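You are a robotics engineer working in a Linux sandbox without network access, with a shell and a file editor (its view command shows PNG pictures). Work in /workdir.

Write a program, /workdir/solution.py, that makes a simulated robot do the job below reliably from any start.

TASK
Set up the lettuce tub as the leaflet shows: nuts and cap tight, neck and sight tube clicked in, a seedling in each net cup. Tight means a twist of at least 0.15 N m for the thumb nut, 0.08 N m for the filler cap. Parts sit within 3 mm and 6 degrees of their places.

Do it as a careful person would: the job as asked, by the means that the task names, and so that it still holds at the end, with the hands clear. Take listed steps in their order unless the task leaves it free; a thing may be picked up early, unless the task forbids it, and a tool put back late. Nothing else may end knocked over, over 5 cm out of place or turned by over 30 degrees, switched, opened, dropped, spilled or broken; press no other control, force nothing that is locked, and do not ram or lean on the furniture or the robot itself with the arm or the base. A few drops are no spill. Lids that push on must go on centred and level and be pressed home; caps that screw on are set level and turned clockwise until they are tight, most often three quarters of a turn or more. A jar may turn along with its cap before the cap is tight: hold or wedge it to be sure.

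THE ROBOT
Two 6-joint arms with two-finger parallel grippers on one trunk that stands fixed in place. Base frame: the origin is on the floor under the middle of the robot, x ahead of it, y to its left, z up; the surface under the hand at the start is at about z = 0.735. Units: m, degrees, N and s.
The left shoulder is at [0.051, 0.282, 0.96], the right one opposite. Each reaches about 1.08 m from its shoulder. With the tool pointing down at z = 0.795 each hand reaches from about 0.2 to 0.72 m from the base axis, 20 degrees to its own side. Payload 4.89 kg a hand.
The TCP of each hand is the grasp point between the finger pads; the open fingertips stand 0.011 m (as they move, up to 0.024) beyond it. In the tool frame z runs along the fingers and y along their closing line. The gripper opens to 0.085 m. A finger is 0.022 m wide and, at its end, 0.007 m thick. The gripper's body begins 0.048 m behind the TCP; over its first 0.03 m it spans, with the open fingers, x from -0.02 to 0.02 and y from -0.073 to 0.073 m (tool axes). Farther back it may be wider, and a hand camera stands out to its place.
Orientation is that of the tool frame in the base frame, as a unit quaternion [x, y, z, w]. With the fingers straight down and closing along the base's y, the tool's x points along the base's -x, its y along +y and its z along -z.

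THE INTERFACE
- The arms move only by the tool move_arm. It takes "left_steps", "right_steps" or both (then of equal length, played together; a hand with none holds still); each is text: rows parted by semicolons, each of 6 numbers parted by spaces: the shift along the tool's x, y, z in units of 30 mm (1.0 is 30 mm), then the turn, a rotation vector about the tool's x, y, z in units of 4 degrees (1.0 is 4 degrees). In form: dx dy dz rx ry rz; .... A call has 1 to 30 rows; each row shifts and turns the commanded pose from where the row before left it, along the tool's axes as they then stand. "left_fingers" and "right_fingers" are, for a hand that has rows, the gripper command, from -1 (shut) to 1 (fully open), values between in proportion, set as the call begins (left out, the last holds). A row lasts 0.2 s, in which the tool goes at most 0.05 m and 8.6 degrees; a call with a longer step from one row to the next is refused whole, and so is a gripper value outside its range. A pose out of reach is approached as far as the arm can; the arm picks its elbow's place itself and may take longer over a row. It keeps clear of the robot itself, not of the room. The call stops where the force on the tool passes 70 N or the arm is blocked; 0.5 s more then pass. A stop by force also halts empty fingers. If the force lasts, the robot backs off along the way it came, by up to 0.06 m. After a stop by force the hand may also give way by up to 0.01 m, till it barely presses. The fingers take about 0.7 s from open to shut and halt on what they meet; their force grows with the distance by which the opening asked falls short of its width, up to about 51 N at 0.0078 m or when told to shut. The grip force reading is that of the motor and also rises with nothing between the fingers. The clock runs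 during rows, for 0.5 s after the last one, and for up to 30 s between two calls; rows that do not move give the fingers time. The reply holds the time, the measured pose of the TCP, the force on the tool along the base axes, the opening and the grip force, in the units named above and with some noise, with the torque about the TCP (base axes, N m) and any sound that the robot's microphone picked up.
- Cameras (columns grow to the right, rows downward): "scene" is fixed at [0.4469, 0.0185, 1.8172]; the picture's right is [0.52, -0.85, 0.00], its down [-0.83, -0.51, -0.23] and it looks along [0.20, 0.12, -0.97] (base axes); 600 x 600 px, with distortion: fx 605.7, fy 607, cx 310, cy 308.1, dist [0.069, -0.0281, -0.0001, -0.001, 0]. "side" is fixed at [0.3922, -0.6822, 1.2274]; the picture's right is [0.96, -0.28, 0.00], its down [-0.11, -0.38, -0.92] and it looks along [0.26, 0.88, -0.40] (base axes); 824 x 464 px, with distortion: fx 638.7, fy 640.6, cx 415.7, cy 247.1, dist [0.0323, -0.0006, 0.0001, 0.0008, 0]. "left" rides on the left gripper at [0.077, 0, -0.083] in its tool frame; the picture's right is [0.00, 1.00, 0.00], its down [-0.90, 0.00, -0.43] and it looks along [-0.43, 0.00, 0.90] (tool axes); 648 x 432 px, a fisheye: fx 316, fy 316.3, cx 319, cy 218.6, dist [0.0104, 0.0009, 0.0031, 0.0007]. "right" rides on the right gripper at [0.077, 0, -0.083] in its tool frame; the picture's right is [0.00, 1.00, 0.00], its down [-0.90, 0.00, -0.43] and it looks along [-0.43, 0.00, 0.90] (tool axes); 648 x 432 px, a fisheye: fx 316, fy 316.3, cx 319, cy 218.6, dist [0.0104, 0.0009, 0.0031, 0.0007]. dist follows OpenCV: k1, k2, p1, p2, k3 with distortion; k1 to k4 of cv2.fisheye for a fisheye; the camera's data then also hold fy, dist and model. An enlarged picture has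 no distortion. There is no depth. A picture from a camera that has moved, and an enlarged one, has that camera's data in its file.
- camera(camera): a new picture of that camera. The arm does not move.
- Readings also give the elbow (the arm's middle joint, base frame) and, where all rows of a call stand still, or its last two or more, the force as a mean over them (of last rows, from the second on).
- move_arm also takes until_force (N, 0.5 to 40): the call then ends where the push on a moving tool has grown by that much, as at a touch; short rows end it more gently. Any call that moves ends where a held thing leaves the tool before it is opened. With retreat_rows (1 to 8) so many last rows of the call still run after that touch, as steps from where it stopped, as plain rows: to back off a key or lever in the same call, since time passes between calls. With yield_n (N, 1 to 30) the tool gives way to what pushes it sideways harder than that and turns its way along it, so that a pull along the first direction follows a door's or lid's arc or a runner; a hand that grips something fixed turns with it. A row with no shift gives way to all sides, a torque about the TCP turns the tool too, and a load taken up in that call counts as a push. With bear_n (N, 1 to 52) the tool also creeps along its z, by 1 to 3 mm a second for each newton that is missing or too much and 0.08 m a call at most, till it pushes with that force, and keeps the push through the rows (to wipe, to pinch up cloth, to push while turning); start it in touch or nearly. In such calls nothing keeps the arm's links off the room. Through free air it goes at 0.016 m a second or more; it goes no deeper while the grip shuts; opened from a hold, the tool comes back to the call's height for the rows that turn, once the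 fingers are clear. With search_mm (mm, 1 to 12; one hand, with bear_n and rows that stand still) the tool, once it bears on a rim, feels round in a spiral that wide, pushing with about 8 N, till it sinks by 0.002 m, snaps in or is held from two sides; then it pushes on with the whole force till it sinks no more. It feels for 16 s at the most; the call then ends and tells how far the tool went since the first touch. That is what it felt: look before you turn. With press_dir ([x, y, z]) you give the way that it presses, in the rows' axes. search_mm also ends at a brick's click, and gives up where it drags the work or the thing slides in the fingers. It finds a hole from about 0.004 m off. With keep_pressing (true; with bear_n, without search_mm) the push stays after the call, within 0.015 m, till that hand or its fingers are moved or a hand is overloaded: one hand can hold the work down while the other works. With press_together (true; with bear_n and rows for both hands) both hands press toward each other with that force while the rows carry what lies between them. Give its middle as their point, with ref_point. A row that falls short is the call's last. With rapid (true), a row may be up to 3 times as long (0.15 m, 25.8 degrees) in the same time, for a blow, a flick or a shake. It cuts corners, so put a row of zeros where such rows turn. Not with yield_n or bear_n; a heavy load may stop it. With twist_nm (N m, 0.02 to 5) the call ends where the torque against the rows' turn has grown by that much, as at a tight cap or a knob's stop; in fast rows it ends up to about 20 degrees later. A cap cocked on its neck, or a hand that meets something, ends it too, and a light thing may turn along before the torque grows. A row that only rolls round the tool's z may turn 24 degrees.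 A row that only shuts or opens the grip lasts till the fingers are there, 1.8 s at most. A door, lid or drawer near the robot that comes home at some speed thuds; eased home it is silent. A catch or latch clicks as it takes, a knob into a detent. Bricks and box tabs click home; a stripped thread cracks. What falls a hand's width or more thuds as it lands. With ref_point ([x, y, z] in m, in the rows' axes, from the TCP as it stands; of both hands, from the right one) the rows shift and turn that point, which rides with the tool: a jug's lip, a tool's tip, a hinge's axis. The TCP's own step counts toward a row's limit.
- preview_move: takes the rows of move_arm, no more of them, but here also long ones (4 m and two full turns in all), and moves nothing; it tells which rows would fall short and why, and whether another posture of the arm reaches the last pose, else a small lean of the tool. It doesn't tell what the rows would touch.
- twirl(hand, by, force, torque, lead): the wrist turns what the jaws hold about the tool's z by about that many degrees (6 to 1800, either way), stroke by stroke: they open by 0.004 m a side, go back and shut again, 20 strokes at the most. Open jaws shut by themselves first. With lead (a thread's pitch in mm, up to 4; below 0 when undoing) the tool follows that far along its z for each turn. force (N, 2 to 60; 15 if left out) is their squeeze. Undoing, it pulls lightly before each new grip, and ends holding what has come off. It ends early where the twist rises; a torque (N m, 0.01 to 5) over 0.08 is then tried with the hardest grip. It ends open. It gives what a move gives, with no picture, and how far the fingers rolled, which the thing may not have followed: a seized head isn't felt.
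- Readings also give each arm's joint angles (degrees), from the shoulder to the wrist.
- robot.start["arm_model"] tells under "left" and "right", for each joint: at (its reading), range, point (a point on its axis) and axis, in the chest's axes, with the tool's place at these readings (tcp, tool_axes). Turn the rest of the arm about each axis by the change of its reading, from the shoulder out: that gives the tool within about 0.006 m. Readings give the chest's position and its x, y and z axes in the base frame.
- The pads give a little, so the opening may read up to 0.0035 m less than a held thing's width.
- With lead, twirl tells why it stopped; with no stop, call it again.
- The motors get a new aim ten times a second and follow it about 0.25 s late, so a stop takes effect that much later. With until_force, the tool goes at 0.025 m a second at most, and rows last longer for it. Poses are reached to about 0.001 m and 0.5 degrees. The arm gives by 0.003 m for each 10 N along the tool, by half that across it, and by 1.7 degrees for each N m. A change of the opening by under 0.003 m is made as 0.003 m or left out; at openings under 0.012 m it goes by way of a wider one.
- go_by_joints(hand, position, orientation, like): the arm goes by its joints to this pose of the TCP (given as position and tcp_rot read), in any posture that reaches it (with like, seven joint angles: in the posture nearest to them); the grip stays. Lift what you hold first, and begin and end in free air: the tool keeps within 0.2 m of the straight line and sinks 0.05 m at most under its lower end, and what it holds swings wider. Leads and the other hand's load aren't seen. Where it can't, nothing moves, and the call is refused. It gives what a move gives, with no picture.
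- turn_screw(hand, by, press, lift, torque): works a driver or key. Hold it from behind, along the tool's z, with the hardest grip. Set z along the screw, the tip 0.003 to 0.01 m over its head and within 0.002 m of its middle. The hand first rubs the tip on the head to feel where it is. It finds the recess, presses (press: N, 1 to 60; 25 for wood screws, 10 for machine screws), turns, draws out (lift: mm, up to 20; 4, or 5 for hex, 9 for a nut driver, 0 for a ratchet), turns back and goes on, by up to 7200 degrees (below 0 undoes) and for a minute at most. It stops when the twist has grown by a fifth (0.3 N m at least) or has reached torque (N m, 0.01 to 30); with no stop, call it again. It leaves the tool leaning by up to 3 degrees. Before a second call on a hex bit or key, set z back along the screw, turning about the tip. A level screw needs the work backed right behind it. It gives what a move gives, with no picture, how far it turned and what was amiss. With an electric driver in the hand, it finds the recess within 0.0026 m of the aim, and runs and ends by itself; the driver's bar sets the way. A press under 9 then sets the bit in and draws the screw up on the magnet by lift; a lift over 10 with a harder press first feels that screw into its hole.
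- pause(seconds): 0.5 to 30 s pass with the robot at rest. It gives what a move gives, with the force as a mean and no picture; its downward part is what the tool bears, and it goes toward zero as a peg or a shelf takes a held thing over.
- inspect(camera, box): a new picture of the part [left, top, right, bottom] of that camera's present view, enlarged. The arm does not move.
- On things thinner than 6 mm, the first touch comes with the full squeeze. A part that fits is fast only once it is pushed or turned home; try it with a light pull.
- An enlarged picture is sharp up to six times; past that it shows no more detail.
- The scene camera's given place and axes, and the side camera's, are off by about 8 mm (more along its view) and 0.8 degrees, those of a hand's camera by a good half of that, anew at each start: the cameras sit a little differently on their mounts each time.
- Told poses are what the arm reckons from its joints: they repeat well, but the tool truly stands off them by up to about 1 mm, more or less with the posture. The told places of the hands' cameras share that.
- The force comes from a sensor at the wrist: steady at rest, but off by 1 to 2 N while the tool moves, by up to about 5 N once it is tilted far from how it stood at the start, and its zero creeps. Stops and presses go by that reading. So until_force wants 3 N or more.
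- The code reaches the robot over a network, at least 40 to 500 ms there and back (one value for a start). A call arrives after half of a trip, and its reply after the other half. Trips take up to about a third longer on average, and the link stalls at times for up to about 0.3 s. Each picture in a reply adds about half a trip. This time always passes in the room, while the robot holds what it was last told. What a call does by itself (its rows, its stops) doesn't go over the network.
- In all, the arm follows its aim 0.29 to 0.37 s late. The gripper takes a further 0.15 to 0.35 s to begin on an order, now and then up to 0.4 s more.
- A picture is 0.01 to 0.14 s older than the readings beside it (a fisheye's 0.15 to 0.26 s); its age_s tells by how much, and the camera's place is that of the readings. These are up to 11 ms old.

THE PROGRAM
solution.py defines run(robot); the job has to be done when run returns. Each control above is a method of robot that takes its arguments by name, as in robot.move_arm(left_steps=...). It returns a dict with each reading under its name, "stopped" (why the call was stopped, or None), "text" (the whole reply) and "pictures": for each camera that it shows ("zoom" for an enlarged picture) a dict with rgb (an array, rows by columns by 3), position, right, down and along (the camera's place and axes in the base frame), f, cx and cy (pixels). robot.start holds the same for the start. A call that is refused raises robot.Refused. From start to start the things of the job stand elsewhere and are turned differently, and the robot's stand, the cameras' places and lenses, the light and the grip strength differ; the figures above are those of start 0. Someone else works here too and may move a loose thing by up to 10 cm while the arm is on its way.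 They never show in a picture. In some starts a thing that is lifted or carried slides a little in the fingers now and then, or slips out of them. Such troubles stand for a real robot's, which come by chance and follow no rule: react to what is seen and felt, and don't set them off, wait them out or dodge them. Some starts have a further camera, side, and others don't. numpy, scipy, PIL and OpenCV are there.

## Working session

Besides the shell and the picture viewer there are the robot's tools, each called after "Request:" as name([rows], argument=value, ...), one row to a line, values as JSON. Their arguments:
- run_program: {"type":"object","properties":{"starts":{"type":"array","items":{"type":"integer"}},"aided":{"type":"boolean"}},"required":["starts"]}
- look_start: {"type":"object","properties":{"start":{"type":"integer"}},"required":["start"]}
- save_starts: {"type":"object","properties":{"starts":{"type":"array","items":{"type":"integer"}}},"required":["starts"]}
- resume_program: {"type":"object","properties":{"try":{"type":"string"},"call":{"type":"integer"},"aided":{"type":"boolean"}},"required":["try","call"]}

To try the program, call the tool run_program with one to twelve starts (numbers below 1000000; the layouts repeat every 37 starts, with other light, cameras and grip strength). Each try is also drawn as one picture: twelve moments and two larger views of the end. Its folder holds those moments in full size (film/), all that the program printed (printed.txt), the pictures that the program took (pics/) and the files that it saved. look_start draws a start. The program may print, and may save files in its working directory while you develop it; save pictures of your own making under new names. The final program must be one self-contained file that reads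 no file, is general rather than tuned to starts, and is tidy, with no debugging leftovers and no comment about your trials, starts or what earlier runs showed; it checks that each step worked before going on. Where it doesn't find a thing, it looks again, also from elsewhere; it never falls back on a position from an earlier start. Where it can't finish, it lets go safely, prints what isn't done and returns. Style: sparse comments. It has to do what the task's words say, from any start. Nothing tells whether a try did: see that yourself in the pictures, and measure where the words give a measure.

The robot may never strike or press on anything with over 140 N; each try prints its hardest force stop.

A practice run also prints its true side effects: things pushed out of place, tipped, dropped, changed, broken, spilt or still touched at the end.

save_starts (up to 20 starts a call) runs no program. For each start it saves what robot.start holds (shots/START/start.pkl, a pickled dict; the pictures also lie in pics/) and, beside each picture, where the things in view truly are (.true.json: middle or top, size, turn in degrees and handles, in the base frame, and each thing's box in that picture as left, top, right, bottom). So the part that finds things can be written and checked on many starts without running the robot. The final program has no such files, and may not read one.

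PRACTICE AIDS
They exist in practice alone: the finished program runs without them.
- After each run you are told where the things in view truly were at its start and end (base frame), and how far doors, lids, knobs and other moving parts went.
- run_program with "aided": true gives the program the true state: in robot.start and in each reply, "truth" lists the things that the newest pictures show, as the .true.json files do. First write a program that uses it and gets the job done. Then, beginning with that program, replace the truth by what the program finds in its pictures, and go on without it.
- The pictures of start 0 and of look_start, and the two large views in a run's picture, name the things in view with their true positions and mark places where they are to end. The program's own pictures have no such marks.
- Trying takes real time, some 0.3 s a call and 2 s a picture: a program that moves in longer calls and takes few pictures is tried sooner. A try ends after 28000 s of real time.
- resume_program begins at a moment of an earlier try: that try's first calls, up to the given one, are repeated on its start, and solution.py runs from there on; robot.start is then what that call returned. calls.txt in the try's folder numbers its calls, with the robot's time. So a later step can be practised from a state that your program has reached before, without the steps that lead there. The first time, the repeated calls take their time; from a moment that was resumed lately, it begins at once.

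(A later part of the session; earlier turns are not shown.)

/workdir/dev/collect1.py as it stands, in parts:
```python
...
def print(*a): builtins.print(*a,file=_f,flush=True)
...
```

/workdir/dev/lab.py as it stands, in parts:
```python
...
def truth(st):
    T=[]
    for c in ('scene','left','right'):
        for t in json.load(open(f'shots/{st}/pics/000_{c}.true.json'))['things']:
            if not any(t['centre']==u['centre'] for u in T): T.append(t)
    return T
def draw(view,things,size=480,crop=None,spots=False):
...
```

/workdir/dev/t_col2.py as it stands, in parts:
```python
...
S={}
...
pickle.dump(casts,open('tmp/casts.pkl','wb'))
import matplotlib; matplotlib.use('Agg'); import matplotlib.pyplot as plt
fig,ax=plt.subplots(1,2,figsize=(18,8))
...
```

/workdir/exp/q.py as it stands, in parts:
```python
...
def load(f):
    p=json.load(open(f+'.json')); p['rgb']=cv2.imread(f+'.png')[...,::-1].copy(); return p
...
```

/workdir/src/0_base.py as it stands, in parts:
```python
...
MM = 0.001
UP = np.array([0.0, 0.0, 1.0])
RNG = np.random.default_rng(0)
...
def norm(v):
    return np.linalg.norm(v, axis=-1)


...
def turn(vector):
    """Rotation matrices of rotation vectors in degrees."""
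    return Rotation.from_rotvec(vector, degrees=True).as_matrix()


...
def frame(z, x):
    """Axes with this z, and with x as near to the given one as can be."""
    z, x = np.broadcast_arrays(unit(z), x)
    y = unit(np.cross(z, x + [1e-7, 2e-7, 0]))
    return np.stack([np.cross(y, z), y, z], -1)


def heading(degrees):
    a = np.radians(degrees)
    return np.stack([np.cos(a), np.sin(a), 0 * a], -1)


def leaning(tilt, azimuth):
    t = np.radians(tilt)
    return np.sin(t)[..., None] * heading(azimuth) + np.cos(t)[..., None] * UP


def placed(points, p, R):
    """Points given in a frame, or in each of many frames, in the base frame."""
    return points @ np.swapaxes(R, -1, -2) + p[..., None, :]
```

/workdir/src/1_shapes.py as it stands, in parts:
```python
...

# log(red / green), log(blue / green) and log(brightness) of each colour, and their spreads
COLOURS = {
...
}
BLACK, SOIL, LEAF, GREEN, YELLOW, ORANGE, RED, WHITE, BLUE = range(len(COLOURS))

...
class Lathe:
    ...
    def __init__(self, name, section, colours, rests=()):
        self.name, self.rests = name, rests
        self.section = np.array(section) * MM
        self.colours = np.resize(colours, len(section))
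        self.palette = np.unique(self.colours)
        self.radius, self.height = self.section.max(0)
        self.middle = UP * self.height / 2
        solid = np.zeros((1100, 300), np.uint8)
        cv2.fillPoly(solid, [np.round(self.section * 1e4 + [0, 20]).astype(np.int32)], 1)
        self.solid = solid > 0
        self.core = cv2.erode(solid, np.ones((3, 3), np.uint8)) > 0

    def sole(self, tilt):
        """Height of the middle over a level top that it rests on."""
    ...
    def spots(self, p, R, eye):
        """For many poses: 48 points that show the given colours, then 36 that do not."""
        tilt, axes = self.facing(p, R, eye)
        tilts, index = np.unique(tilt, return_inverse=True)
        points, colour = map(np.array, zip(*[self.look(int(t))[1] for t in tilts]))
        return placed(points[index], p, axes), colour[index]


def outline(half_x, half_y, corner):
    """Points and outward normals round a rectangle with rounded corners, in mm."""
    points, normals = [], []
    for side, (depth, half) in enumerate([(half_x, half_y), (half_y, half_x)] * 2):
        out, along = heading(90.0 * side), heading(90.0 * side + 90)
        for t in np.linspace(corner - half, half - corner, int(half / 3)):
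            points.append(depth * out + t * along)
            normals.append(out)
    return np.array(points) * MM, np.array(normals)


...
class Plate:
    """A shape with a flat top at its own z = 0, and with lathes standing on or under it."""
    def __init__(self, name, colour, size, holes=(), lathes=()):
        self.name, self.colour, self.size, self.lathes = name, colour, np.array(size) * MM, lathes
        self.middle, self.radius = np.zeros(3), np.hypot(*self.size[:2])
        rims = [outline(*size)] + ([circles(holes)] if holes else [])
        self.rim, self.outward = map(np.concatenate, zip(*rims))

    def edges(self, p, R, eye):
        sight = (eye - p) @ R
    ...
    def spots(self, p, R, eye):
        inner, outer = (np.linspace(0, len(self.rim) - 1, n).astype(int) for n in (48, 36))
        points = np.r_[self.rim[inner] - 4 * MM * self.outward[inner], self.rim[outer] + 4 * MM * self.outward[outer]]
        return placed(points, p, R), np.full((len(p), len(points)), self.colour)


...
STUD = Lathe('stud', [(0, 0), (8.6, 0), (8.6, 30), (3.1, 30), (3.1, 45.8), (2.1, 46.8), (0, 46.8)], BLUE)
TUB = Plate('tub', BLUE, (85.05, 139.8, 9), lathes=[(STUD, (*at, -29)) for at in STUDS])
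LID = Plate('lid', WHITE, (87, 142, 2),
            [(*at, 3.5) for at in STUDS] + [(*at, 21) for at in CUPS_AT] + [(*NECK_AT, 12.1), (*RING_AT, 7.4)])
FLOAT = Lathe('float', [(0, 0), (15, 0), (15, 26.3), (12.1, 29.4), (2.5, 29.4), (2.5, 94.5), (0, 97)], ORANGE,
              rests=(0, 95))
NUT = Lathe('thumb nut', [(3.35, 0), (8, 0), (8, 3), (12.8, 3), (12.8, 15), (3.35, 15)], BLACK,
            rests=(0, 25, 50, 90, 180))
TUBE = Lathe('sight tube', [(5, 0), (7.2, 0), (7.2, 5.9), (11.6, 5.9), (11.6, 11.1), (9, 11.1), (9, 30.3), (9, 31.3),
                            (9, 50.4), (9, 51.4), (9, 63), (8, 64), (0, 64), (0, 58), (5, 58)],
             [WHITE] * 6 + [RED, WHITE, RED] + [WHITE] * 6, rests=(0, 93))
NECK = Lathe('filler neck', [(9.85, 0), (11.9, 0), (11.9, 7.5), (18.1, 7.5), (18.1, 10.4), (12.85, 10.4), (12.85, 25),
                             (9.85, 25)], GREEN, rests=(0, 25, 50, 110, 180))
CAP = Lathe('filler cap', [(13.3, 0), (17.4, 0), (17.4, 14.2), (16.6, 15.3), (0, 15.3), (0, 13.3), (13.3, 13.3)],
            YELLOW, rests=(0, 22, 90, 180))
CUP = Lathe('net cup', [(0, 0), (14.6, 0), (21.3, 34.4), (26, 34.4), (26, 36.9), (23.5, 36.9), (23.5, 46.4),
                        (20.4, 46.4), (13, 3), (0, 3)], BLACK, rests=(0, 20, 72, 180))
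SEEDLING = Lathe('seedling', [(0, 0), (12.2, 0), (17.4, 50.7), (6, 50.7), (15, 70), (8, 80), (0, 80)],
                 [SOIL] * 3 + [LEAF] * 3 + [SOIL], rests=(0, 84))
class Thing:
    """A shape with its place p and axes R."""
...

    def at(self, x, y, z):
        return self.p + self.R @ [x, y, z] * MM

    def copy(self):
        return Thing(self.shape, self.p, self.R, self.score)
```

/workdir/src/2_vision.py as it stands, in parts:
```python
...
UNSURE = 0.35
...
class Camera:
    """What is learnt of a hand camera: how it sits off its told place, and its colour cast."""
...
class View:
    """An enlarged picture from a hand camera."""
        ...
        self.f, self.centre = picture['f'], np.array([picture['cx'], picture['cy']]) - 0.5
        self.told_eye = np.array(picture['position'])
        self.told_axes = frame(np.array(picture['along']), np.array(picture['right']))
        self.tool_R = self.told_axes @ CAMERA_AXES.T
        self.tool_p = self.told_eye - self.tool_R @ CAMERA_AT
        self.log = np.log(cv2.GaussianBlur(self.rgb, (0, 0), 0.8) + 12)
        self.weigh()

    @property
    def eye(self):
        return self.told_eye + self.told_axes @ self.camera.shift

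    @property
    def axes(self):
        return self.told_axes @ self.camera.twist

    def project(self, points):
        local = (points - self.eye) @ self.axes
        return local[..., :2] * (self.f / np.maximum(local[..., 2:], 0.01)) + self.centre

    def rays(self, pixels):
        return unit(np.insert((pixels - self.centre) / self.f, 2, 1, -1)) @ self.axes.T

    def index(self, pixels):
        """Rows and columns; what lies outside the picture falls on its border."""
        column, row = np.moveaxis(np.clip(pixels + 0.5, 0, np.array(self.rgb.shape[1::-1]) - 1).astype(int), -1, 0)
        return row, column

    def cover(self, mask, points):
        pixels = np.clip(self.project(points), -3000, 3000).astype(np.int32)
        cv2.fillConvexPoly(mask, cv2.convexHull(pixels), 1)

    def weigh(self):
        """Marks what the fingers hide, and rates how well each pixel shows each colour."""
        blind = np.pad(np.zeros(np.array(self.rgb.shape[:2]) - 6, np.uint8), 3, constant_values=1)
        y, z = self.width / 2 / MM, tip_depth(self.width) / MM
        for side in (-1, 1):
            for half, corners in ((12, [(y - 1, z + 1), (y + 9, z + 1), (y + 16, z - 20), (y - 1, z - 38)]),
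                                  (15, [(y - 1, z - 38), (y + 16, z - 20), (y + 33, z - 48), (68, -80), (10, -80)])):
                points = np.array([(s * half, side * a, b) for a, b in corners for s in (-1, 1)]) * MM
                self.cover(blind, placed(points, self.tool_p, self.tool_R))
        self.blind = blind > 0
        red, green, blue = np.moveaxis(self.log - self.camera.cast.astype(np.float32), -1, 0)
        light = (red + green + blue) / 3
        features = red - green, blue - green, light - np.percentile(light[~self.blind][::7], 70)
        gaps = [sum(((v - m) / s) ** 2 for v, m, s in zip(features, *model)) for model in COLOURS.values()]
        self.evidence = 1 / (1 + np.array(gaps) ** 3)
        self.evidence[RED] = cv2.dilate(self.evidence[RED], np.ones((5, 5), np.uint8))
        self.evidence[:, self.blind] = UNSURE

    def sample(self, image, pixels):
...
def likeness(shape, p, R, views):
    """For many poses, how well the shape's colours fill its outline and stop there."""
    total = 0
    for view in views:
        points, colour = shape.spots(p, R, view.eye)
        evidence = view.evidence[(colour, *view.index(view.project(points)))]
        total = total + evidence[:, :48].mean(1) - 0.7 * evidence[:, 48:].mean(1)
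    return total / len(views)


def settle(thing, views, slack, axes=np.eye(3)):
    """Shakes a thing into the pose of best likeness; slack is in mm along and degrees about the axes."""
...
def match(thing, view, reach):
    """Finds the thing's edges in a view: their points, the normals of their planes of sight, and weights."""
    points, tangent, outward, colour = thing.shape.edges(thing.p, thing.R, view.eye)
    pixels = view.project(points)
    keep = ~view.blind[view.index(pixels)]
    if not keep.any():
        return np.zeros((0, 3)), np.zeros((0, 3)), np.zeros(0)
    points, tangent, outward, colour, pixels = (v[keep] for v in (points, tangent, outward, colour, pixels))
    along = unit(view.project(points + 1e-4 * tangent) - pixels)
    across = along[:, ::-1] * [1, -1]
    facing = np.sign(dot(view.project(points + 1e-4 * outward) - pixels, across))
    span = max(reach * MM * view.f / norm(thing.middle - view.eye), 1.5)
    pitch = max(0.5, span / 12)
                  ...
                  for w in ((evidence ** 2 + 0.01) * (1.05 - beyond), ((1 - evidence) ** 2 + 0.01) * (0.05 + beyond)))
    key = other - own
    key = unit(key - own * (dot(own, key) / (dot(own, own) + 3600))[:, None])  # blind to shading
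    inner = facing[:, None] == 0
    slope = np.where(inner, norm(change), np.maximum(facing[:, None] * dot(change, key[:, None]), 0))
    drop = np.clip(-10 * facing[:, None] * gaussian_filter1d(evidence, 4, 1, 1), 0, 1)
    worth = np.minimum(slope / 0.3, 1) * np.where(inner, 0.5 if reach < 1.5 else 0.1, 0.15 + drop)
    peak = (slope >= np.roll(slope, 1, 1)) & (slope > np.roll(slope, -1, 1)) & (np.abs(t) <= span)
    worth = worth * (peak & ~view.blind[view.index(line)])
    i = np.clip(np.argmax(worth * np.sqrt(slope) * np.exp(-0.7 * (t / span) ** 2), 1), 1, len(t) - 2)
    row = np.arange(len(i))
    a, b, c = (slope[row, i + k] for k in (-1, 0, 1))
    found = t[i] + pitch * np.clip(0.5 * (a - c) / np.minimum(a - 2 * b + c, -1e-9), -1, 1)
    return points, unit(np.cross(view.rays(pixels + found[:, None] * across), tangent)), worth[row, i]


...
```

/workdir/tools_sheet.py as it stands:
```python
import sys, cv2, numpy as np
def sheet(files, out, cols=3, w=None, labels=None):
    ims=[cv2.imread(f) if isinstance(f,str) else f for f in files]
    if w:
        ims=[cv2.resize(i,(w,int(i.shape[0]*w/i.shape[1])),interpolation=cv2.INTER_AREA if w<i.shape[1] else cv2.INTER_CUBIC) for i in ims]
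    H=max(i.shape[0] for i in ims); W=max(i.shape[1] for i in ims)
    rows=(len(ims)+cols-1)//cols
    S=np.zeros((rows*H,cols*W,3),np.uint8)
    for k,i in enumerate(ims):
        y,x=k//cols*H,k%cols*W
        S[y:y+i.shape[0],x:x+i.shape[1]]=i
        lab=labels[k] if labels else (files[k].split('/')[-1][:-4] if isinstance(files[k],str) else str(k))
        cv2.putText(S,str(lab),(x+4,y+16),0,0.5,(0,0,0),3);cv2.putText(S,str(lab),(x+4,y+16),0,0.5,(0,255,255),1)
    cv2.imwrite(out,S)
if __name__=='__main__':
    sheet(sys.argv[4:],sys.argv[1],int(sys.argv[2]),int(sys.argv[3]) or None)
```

```bash
cd /workdir && python3 - <<'EOF'
s=open('dev/t_col2.py').read()
s=s[:s.index('import matplotlib')]+'''im=np.full((700,1400,3),255,np.uint8)
cols=[(0,140,255),(120,200,120),(255,0,0),(200,200,200),(0,70,130),(0,0,255),(0,0,0),(255,0,255),(130,0,130),(0,200,0)]
for g in np.arange(-1,1.01,.2):
    for o in (0,700): cv2.line(im,(int(o+350+g*350),0),(int(o+350+g*350),700),(230,230,230)); cv2.putText(im,'%.1f'%g,(int(o+350+g*350),690),0,.35,(0,0,0))
    cv2.line(im,(0,int(250-g*350)),(700,int(250-g*350)),(230,230,230)); cv2.putText(im,'%.1f'%g,(0,int(250-g*350)),0,.35,(0,0,0))
for g in np.arange(-2.5,1,.5): cv2.line(im,(700,int(150-g*200)),(1400,int(150-g*200)),(230,230,230)); cv2.putText(im,'%.1f'%g,(700,int(150-g*200)),0,.35,(0,0,0))
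for i,(k,v) in enumerate(S.items()):
    F=np.concatenate(v); print(k,len(F),*[np.percentile(F[:,j],[10,25,50,75,90]).round(2) for j in range(3)])
    for a,b,c in F[RNG.choice(len(F),1200)]:
        cv2.circle(im,(int(350+a*350),int(250-b*350)),1,cols[i],-1); cv2.circle(im,(int(1050+a*350),int(150-c*200)),1,cols[i],-1)
    cv2.putText(im,str(k),(30,20+15*i),0,.45,cols[i])
cv2.imwrite('tmp/a.png',im)
'''
open('dev/t_col2.py','w').write(s)
EOF
python3 dev/t_col2.py
```

```text
wood 11880 [-0.45  0.14  0.15  0.16  0.17] [-0.26 -0.24 -0.22 -0.2   0.39] [-0.61 -0.23 -0.08  0.02  0.11]
table 7492 [-0.17 -0.17 -0.16 -0.14 -0.13] [-0.06 -0.05 -0.05 -0.04 -0.04] [-0.34 -0.06  0.02  0.11  0.18]
tub 20478 [-0.46 -0.39 -0.32 -0.28 -0.24] [0.29 0.31 0.34 0.38 0.41] [-0.95 -0.69 -0.45 -0.27 -0.15]
lid 10342 [-0.01 -0.    0.    0.01  0.01] [-0.01 -0.01  0.    0.01  0.02] [-0.09  0.01  0.21  0.34  0.43]
rack 20332 [0.13 0.21 0.22 0.23 0.23] [-0.29 -0.27 -0.25 -0.23 -0.21] [-0.76 -0.66 -0.54 -0.45 -0.38]
('float', 'orange') 1876 [0.29 0.41 0.5  0.55 0.59] [-0.69 -0.62 -0.54 -0.43 -0.3 ] [-0.72 -0.51 -0.29 -0.16 -0.07]
('net cup', 'black') 12291 [-0.02  0.    0.04  0.11  0.15] [-0.2  -0.11 -0.01  0.03  0.05] [-1.63 -1.4  -1.11 -0.76 -0.53]
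('seedling', 'soil') 17041 [0.1  0.12 0.16 0.2  0.22] [-0.23 -0.19 -0.15 -0.12 -0.1 ] [-1.41 -1.14 -0.87 -0.68 -0.55]
('seedling', 'leaf') 12750 [-0.38 -0.35 -0.3  -0.15  0.09] [-0.89 -0.83 -0.71 -0.4  -0.13] [-1.12 -0.92 -0.69 -0.44 -0.21]
('thumb nut', 'black') 2917 [-0.02 -0.01  0.    0.04  0.13] [-0.16 -0.02  0.04  0.05  0.06] [-1.17 -0.97 -0.8  -0.61 -0.51]
```

View /workdir/tmp/a.png

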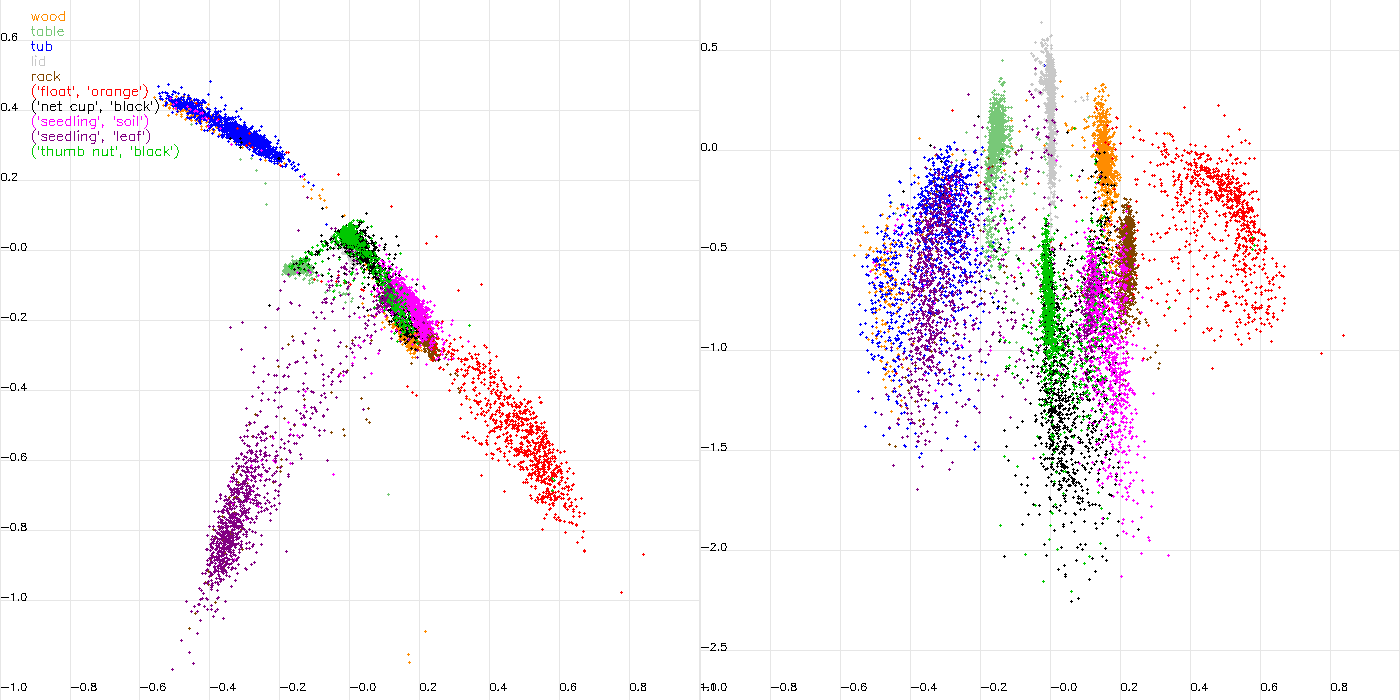

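```bash
cd /workdir && python3 - <<'EOF'
s=open('src/1_shapes.py').read()
a=s.index('# log(red'); b=s.index('BLACK, SOIL')
s=s[:a]+'''# In the plane of log(red / green) and log(blue / green): a colour's direction, its width across that,
# and its range along it; then its range of log(lightness).
COLOURS = {
    'black': (125, 0.065, (-0.12, 0.14), (-3.4, -0.2)),
    'soil': (-43, 0.06, (0.08, 0.42), (-2.6, -0.5)),
    'leaf': (246, 0.22, (0.25, 1.6), (-2.2, 0.8)),
    'green': (208, 0.2, (0.24, 1.4), (-2.2, 0.6)),
    'yellow': (272, 0.16, (0.15, 1.7), (-1.2, 0.9)),
    'orange': (-46, 0.2, (0.37, 1.5), (-1.5, 0.6)),
    'red': (0, 0.1, (0.09, 0.8), (-1.2, 0.5)),
    'white': (125, 0.07, (-0.11, 0.13), (-0.55, 1.0)),
    'blue': (133, 0.13, (0.2, 1.1), (-2.4, 0.6)),
}
TABLE_HUE = (-0.157, 0, -0.05)
'''+s[b:]
open('src/1_shapes.py','w').write(s)
s=open('src/2_vision.py').read()
a=s.index('        features = red'); b=s.index('        self.evidence[RED]')
s=s[:a]+'''        red, blue, light = red - green, blue - green, light - np.percentile(light[~self.blind][::7], 70)
        self.evidence = np.empty((len(COLOURS), *light.shape), np.float32)
        for layer, (hue, width, strength, lightness) in zip(self.evidence, COLOURS.values()):
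            c, s, _ = heading(hue).tolist()
            gaps = [(c * blue - s * red) / width] + [(2 * v - low - high) / (high - low) for v, (low, high)
                                                     in ((c * red + s * blue, strength), (light, lightness))]
            gap = sum(np.square(g * g) for g in gaps)
            layer[:] = 1 / (1 + gap * gap * gap)
'''+s[b:]
open('src/2_vision.py','w').write(s)
EOF
cat >> dev/lab.py <<'EOF'
PAL=np.array([(60,60,60),(30,70,130),(60,230,120),(0,130,0),(0,255,255),(0,128,255),(0,0,255),(255,255,255),(255,60,0)])
def evmap(v):
    e=v.evidence*~v.blind; k=e.argmax(0); m=e.max(0)[...,None]
    return (PAL[k]*m+np.array([200,150,200])*(1-m)).astype(np.uint8)
def load11(st):
    cal=pickle.load(open('tmp/cal.pkl','rb')); casts=pickle.load(open('tmp/casts.pkl','rb')); cams={}
    for side in ('left','right'):
        cam=cams[side]=Camera(); cam.shift,cam.twist,c,R=cal[st,side]; cam.cast=casts[st,side]
    L=pickle.load(open(f'runs/011_start{st}/log.pkl','rb'))
    return (lambda i: View(L[i]['pic'],cams[L[i]['side']],L[i]['w'])), Thing(TUB,*cal[st,'left'][2:])
EOF
cat > dev/t4.py <<'EOF'
exec(open('dev/lab.py').read())
ims=[]
for st,i in ((0,17),(0,16),(3,17),(8,17)):
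    t0=time.time(); v=load11(st)[0](i); print(time.time()-t0)
    ims+=[v.rgb[...,::-1].astype(np.uint8),evmap(v)]
sheet(ims,'tmp/a.png',4,480)
EOF
python3 dev/t4.py
```

```text
0.07768511772155762
0.03554201126098633
0.03228259086608887
0.027917861938476562
```

View /workdir/tmp/a.png

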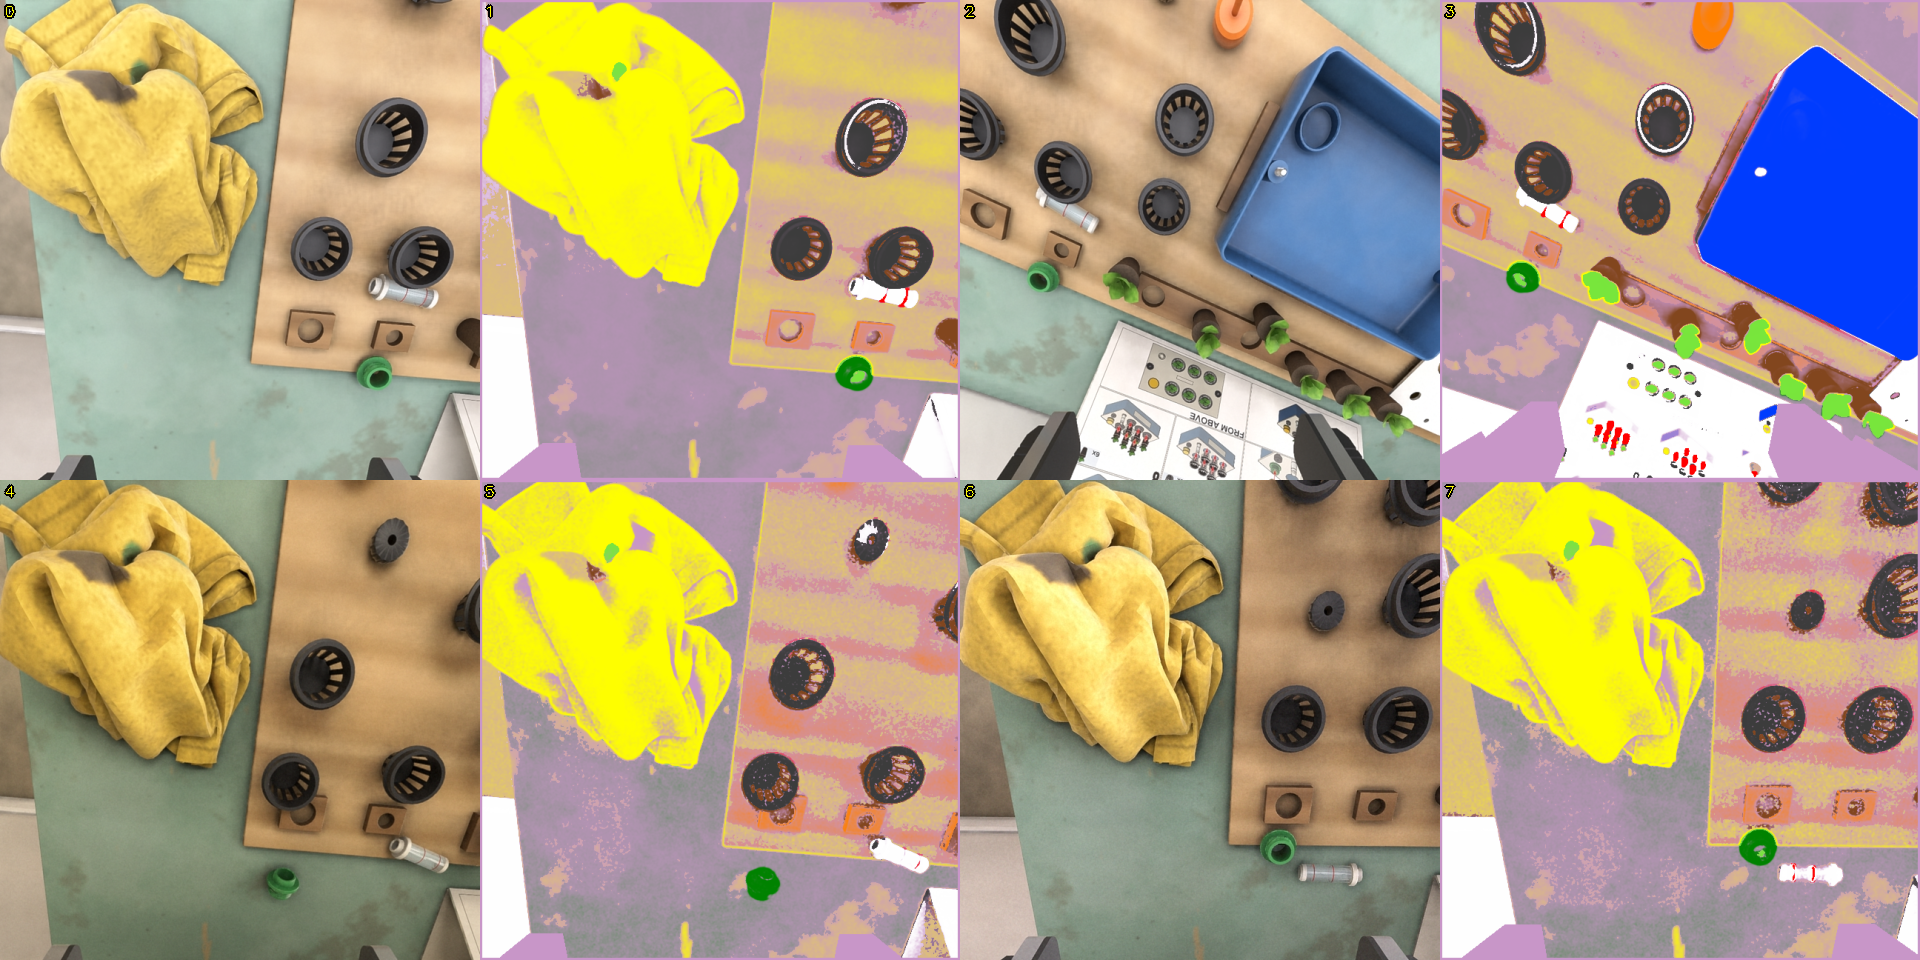

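```bash
cd /workdir && python3 - <<'EOF'
s=open('src/1_shapes.py').read()
a=s.index('# In the plane'); b=s.index('TABLE_HUE')
s=s[:a]+'''# In the plane of log(red / green) and log(blue / green) each colour is a wedge: its direction, its half
# width at grey, how fast it widens, and its range. Last comes its range of log(lightness).
COLOURS = {
    'black': (125, 0.07, 0, (-0.13, 0.14), (-9, -0.22)),
    'soil': (-43, 0.05, 0.08, (0.07, 0.42), (-9, -0.52)),
    'leaf': (246, 0.0, 0.3, (0.25, 9), (-9, 9)),
    'green': (208, 0.0, 0.33, (0.25, 9), (-9, 9)),
    'yellow': (272, 0.03, 0.27, (0.15, 9), (-1.3, 9)),
    'orange': (-44, 0.0, 0.35, (0.39, 9), (-1.6, 9)),
    'red': (5, 0.02, 0.45, (0.07, 9), (-1.2, 9)),
    'white': (125, 0.075, 0, (-0.11, 0.13), (-0.55, 9)),
    'blue': (133, 0.05, 0.2, (0.2, 9), (-9, 9)),
}
'''+s[b:]
open('src/1_shapes.py','w').write(s)
s=open('src/2_vision.py').read()
a=s.index('        for layer, (hue'); b=s.index('        self.evidence[RED]')
s=s[:a]+'''        for layer, (hue, width, widening, strength, lightness) in zip(self.evidence, COLOURS.values()):
            c, s, _ = heading(hue).tolist()
            along, across = c * red + s * blue, np.abs(c * blue - s * red)
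            margin = np.min([width + widening * along - across, along - strength[0], strength[1] - along,
                             (light - lightness[0]) / 6, (lightness[1] - light) / 6], 0)
            layer[:] = np.clip(0.5 + margin / 0.05, 0, 1)
'''+s[b:]
open('src/2_vision.py','w').write(s)
EOF
cat > dev/t5.py <<'EOF'
exec(open('dev/lab.py').read())
# all tube sightings enlarged
ims=[]
for st in range(12):
    get,tub=load11(st); best=None
    for i in (6,16,17,18,19):
        v=get(i); e=cv2.GaussianBlur(v.evidence[RED]*v.evidence[WHITE]*0+v.evidence[WHITE]*~v.blind,(0,0),7)
        yy,xx=np.mgrid[0:648,0:648]; r=v.rays(np.stack([xx,yy],-1)*1.); P=v.eye+r*((0.752-v.eye[2])/r[...,2:]); q=(P-tub.p)/MM
        ok=(q[...,0]>-370)&(q[...,0]<330)&(q[...,1]>-450)&(q[...,1]<200)&~((q[...,0]>215)&(q[...,1]>-260))&~((np.abs(q[...,0])<130)&(np.abs(q[...,1])<190))
        e=e*ok; k=np.unravel_index(e.argmax(),e.shape)
        if best is None or e[k]>best[0]: best=(e[k],v,k,q[k])
    _,v,k,q=best; M=np.array([[2.,0,120-2*k[1]],[0,2,120-2*k[0]]])
    print(st,q)
    ims+=[cv2.warpAffine(a,M,(240,240)) for a in (v.rgb[...,::-1].astype(np.uint8),evmap(v))]
sheet(ims,'tmp/a.png',6,labels=[k//2 for k in range(24)])
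EOF
python3 dev/t5.py
```

```text
0 [ 116.2  -309.65  -62.65]
1 [-63.42 199.98 -62.67]
2 [-68.05 199.98 -62.6 ]
3 [ 194.72 -255.74  -62.78]
4 [ 205.8  -292.58  -63.08]
5 [-70.3  199.99 -62.76]
6 [ 237.53 -269.58  -62.14]
7 [ 169.93 -409.48  -62.48]
8 [-75.99 199.99 -63.02]
9 [ 144.53 -246.85  -62.74]
10 [ 238.11 -413.87  -63.25]
11 [ 180.43 -243.37  -62.76]
```

View /workdir/tmp/a.png

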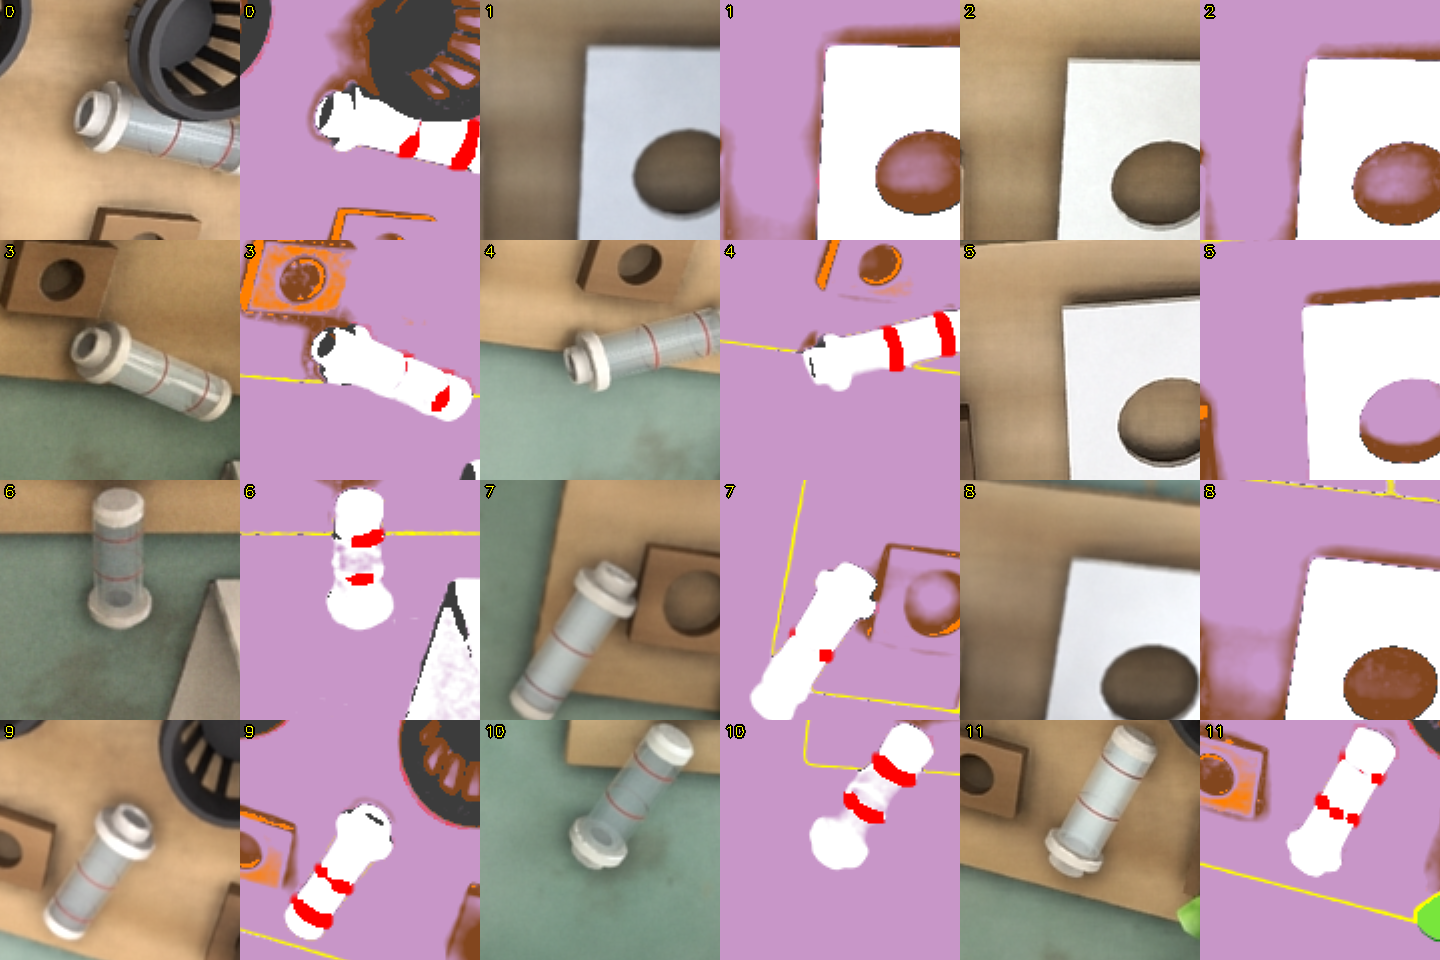

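```bash
cd /workdir && python3 - <<'EOF'
s=open('src/1_shapes.py').read()
s=s.replace("""    'red': (5, 0.02, 0.45, (0.07, 9), (-1.2, 9)),\n""","").replace("ORANGE, RED, WHITE","ORANGE, WHITE").replace("'white': (125, 0.075,","'white': (125, 0.095,")
s=s.replace("""(9, 30.3), (9, 31.3),
                            (9, 50.4), (9, 51.4), (9, 63), (8, 64), (0, 64), (0, 58), (5, 58)],
             [WHITE] * 6 + [RED, WHITE, RED] + [WHITE] * 6, rests=(0, 93))""","""(9, 30.8), (9, 50.9),
                            (9, 63), (8, 64), (0, 64), (0, 58), (5, 58)], WHITE, rests=(0, 93))""")
s=s.replace("""        self.core = cv2.erode(solid, np.ones((3, 3), np.uint8)) > 0
""","""        self.core = cv2.erode(solid, np.ones((3, 3), np.uint8)) > 0
        self.hull = np.array([r * heading(a) + h * UP for r, h in self.section for a in np.arange(0.0, 360, 20)])
""")
s=s.replace("""        self.rim, self.outward = map(np.concatenate, zip(*rims))
""","""        self.rim, self.outward = map(np.concatenate, zip(*rims))
        self.hull = np.array(list(product(*[(-v, v) for v in self.size[:2]], (0, -self.size[2]))))
""")
s=s.replace("TUB = Plate('tub', BLUE, (85.05, 139.8, 9)","TUB = Plate('tub', BLUE, (85.05, 139.8, 71)").replace("(87, 142, 2)","(87, 142, 4)")
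s=s.replace("outline(*size)]","outline(*size[:2])]").replace("""def outline(half_x, half_y, corner):
    \"\"\"Points and outward normals round a rectangle with rounded corners, in mm.\"\"\"""","""def outline(half_x, half_y):
    \"\"\"Points and outward normals round a rectangle given in mm.\"\"\"""").replace("np.linspace(corner - half, half - corner,","np.linspace(9 - half, half - 9,")
s=s.replace("""    def at(self, x, y, z):
        return self.p + self.R @ [x, y, z] * MM
""","""    @property
    def hull(self):
        return placed(self.shape.hull, self.p, self.R)

    def at(self, x, y, z):
        return self.p + self.R @ [x, y, z] * MM

    def local(self, points):
        return (points - self.p) @ self.R / MM
""")
open('src/1_shapes.py','w').write(s)
s=open('src/2_vision.py').read()
s=s.replace("        self.evidence[RED] = cv2.dilate(self.evidence[RED], np.ones((5, 5), np.uint8))\n","")
s=s.replace("        self.evidence[:, self.blind] = UNSURE\n","")
s=s.replace("        self.blind = blind > 0\n","        self.blind, self.hidden = blind > 0, blind\n")
s=s.replace("""    def cover(self, mask, points):
        pixels = np.clip(self.project(points), -3000, 3000).astype(np.int32)
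        cv2.fillConvexPoly(mask, cv2.convexHull(pixels), 1)
""","""    def cover(self, mask, points):
        pixels = np.clip(self.project(points), -9000, 9000).astype(np.int32)
        cv2.fillConvexPoly(mask, cv2.convexHull(pixels), 1)
        return mask

    def screen(self, things):
        \"\"\"From now on what lies within the outlines of these things counts as hidden.\"\"\"
        self.hidden = self.blind.astype(np.uint8)
        for thing in things:
            self.cover(self.hidden, thing.hull)

    def shows(self, thing):
        \"\"\"The share of a thing that is in plain sight.\"\"\"
        points = thing.shape.spots(thing.p[None], thing.R[None], self.eye)[0][0, :48]
        return 1 - self.hidden[self.index(self.project(points))].mean()
""")
s=s.replace("""        evidence = view.evidence[(colour, *view.index(view.project(points)))]
        total""","""        index = view.index(view.project(points))
        evidence = np.where(view.hidden[index], UNSURE, view.evidence[(colour, *index)])
        total""")
s=s.replace("keep = ~view.blind[view.index(pixels)]","keep = view.hidden[view.index(pixels)] == 0").replace("(peak & ~view.blind[view.index(line)])","(peak & (view.hidden[view.index(line)] == 0))")
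open('src/2_vision.py','w').write(s)
EOF
cat > src/3_bench.py <<'EOF'


# ---------------------------------------------------------------- the bench

# Boxes in mm from the middle of the tub's rim: the range of x, the range of y, and the top.
TABLE = (-385, 430, -650, 550, -80)
BOARD = (-120, 210, -430, 430, -71)
BASIN = (-85, 85, -140, 140, -67.5)
CLOTH = (-95, 145, -650, -432, -35)
RACK = (150, 190, -200, 200, -61)
LEAFLET = np.array([(x, y, z) for x, z in ((222, -80), (372, 190), (430, -80)) for y in (-215, 225)])
COUNTS = {CUP: 6, SEEDLING: 6, FLOAT: 1, NECK: 1, CAP: 1, NUT: 2, TUBE: 1}


def within(local, box, margin=0):
    x, y = local[..., 0], local[..., 1]
    return (x > box[0] - margin) & (x < box[1] + margin) & (y > box[2] - margin) & (y < box[3] + margin)


def resting(shape):
    """The axes in which a shape may rest, and the heights of its middle in them."""
    tilts, azimuths = np.array([(t, a) for t in shape.rests for a in range(0, 360, 30 if t % 180 else 360)], float).T
    return frame(leaning(tilts, azimuths), heading(azimuths + 90)), shape.sole(tilts)


class Bench:
    """What is known of the things on the table."""

    def __init__(self, tub):
        self.tub, self.lid, self.loose, self.fitted = tub, None, [], []

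    @property
    def closed(self):
        return self.lid in self.fitted

    def ground(self, points):
        local = self.tub.local(points)
        top = np.where(within(local, BOARD), BOARD[4], TABLE[4])
        return self.tub.p[2] + MM * np.where(within(local, BASIN), 5 if self.closed else BASIN[4], top)

    def screen(self, view, *but):
        view.screen([t for t in self.loose + self.fitted if t not in but and t.shape is not LID])

    def guesses(self, shape, view):
        """Poses at rest for which the shape's middle shows one of its colours."""
        shut = view.cover(view.hidden.copy(), placed(LEAFLET * MM, self.tub.p, self.tub.R))
        for white in (self.tub, self.lid) if shape is TUBE else ():
            if white:
                view.cover(shut, white.hull)
        step = max(int(0.45 * min(shape.radius, 0.02) * view.f / (view.eye[2] - self.tub.p[2] + 0.07)), 3)
        near = cv2.blur(view.evidence[shape.palette].max(0) * (1 - shut), (step, step))
        rays = view.rays(np.argwhere(near[::step, ::step] > 0.5)[:, ::-1] * float(step))
        rays = rays[rays[:, 2] < -0.3][:, None]
        R, sole = resting(shape)
        floor = self.tub.p[2]
        for _ in range(2):
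            middle = view.eye + rays * ((floor + sole - view.eye[2]) / rays[..., 2])[..., None]
            floor = self.ground(middle)
        middle = view.eye + rays * ((floor + sole - view.eye[2]) / rays[..., 2])[..., None]
        local = self.tub.local(middle)
        seed, rest = np.nonzero(within(local, TABLE, -15) & ~within(local, CLOTH, -5))
        return middle[seed, rest] - R[rest] @ shape.middle, R[rest]

    def scan(self, view):
        """Brings the list of loose things up to date with a view."""
        view.screen([])
        known, self.loose = self.loose, [t for t in self.loose if view.shows(t) < 0.95]
        for shape in COUNTS:
            self.screen(view)
            p, R = self.guesses(shape, view)
            while len(p):
                scores = likeness(shape, p, R, [view])
                p, R, scores = (v[scores > 0.25] for v in (p, R, scores))
                if not len(p):
                    break
                found = [Thing(shape, p[i], R[i]) for i in np.argsort(-scores)[:4]]
                for thing in found:
                    settle(thing, [view], np.array([3, 3, 1, 10, 10, 10]))
                thing = max(found, key=lambda t: t.score)
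                if thing.score < 0.45:
                    break
                self.loose.append(thing)
                view.cover(view.hidden, thing.hull)
EOF
cat > dev/t_det.py <<'EOF'
exec(open('dev/lab.py').read())
SH={'level float':FLOAT,'thumb nut':NUT,'net cup':CUP,'lettuce seedling':SEEDLING}
ims=[]
for st in map(int,sys.argv[1:]):
    get,tub=load11(st); B=Bench(tub); B.lid=Thing(LID,tub.at(45,280,-55),turn([0,0,90.])); t0=time.time()
    for i in (6,10,16,17,18,19):
        v=get(i); B.scan(v)
        if i>=10 and len(sys.argv)<=4: ims.append(draw(v,B.loose,400))
    print('start',st,'%.1fs'%(time.time()-t0)); T=[t for t in truth(st) if t['name'] in SH]
    for s in COUNTS:
        o=[]
        for t in B.loose:
            if t.shape is s:
                u=[q for q in T if SH[q['name']] is s and norm(q['centre']-t.middle)<0.02]
                for q in u: T.remove(q)
                o.append('%.2f t%d '%(t.score,t.tilt)+('e%.0f(%d)'%(norm(u[0]['centre']-t.middle)/MM,u[0]['tilt']) if u else str(tub.local(t.middle)[:2].astype(int))))
        print('  ',s.name,len(o),' | '.join(o))
    if T: print('   MISSED',[(q['name'],tub.local(np.array(q['centre'])).round()) for q in T])
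if ims: sheet(ims,'tmp/a.png',5)
EOF
python3 dev/t_det.py 0 2 3
```

```text
start 0 5.8s
   net cup 7 0.98 t13 e3(0) | 0.98 t20 e5(0) | 0.91 t24 e6(0) | 0.84 t23 e4(0) | 0.77 t17 e6(0) | 0.74 t16 e5(0) | 0.47 t2 [-140 -242]
   seedling 7 0.64 t72 [177 116] | 0.80 t2 e9(0) | 0.72 t8 e4(0) | 0.71 t2 e3(0) | 0.71 t6 e3(0) | 0.64 t81 [ 175 -103] | 0.59 t81 [168 164]
   float 1 0.99 t1 e0(0)
   filler neck 1 0.93 t112 [ 202 -300]
   filler cap 3 1.00 t24 [-230 -315] | 0.72 t77 [-118 -401] | 0.46 t25 [ -11 -274]
   thumb nut 1 0.94 t28 e4(0)
   sight tube 1 0.46 t27 [-42 533]
   MISSED [('lettuce seedling', array([170., 105., -29.])), ('lettuce seedling', array([ 168., -104.,  -29.])), ('thumb nut', array([-129., -237.,  -71.]))]
start 2 2.4s
   net cup 8 0.96 t11 e3(0) | 0.96 t22 e5(0) | 0.92 t14 e5(0) | 0.86 t73 e1(73) | 0.46 t19 [ -80 -354] | 0.91 t19 e4(0) | 0.83 t19 e5(0) | 0.48 t16 [-225 -230]
   seedling 7 0.63 t5 e5(0) | 0.70 t82 [177 -29] | 0.72 t11 e5(0) | 0.71 t13 e4(0) | 0.57 t88 [ 171 -107] | 0.58 t7 e5(0) | 0.45 t101 [177 -24]
   float 1 1.00 t5 e3(0)
   filler neck 1 0.86 t49 [ 163 -376]
   filler cap 1 0.99 t18 [ -87 -269]
   thumb nut 0 
   sight tube 7 0.62 t4 [311 267] | 0.67 t3 [257 253] | 0.53 t3 [307 248] | 0.59 t9 [257 231] | 0.45 t1 [324 239] | 0.71 t107 [235 235] | 0.97 t90 [ 241 -394]
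   MISSED [('lettuce seedling', array([171., -33., -29.])), ('lettuce seedling', array([ 170., -104.,  -29.])), ('thumb nut', array([-226., -225.,  -72.])), ('thumb nut', array([ -66., -357.,  -64.]))]
start 3 2.5s
   net cup 7 0.91 t16 e4(0) | 0.93 t15 e5(0) | 0.86 t21 e6(0) | 0.94 t18 e5(0) | 0.83 t28 e6(0) | 0.75 t24 e6(0) | 0.46 t21 [-104 -212]
   seedling 7 0.78 t3 e6(0) | 0.75 t2 e10(0) | 0.64 t4 e4(0) | 0.63 t82 [184  60] | 0.62 t78 [176 -70] | 0.58 t12 e10(0) | 0.48 t96 [ 182 -135]
   float 1 0.98 t4 e2(0)
   filler neck 1 0.93 t15 [ 246 -381]
   filler cap 2 0.50 t83 [ 329 -459] | 0.99 t8 [-113 -375]
   thumb nut 2 0.95 t88 e5(0) | 0.47 t47 [ 100 -282]
   sight tube 5 0.58 t9 [315 242] | 0.54 t103 [285 236] | 0.96 t12 [ 189 -256] | 0.45 t85 [-360 -596] | 0.66 t100 [ 199 -243]
   MISSED [('lettuce seedling', array([170.,  37., -29.])), ('lettuce seedling', array([ 168., -104.,  -29.])), ('thumb nut', array([-104., -218.,  -64.]))]
```

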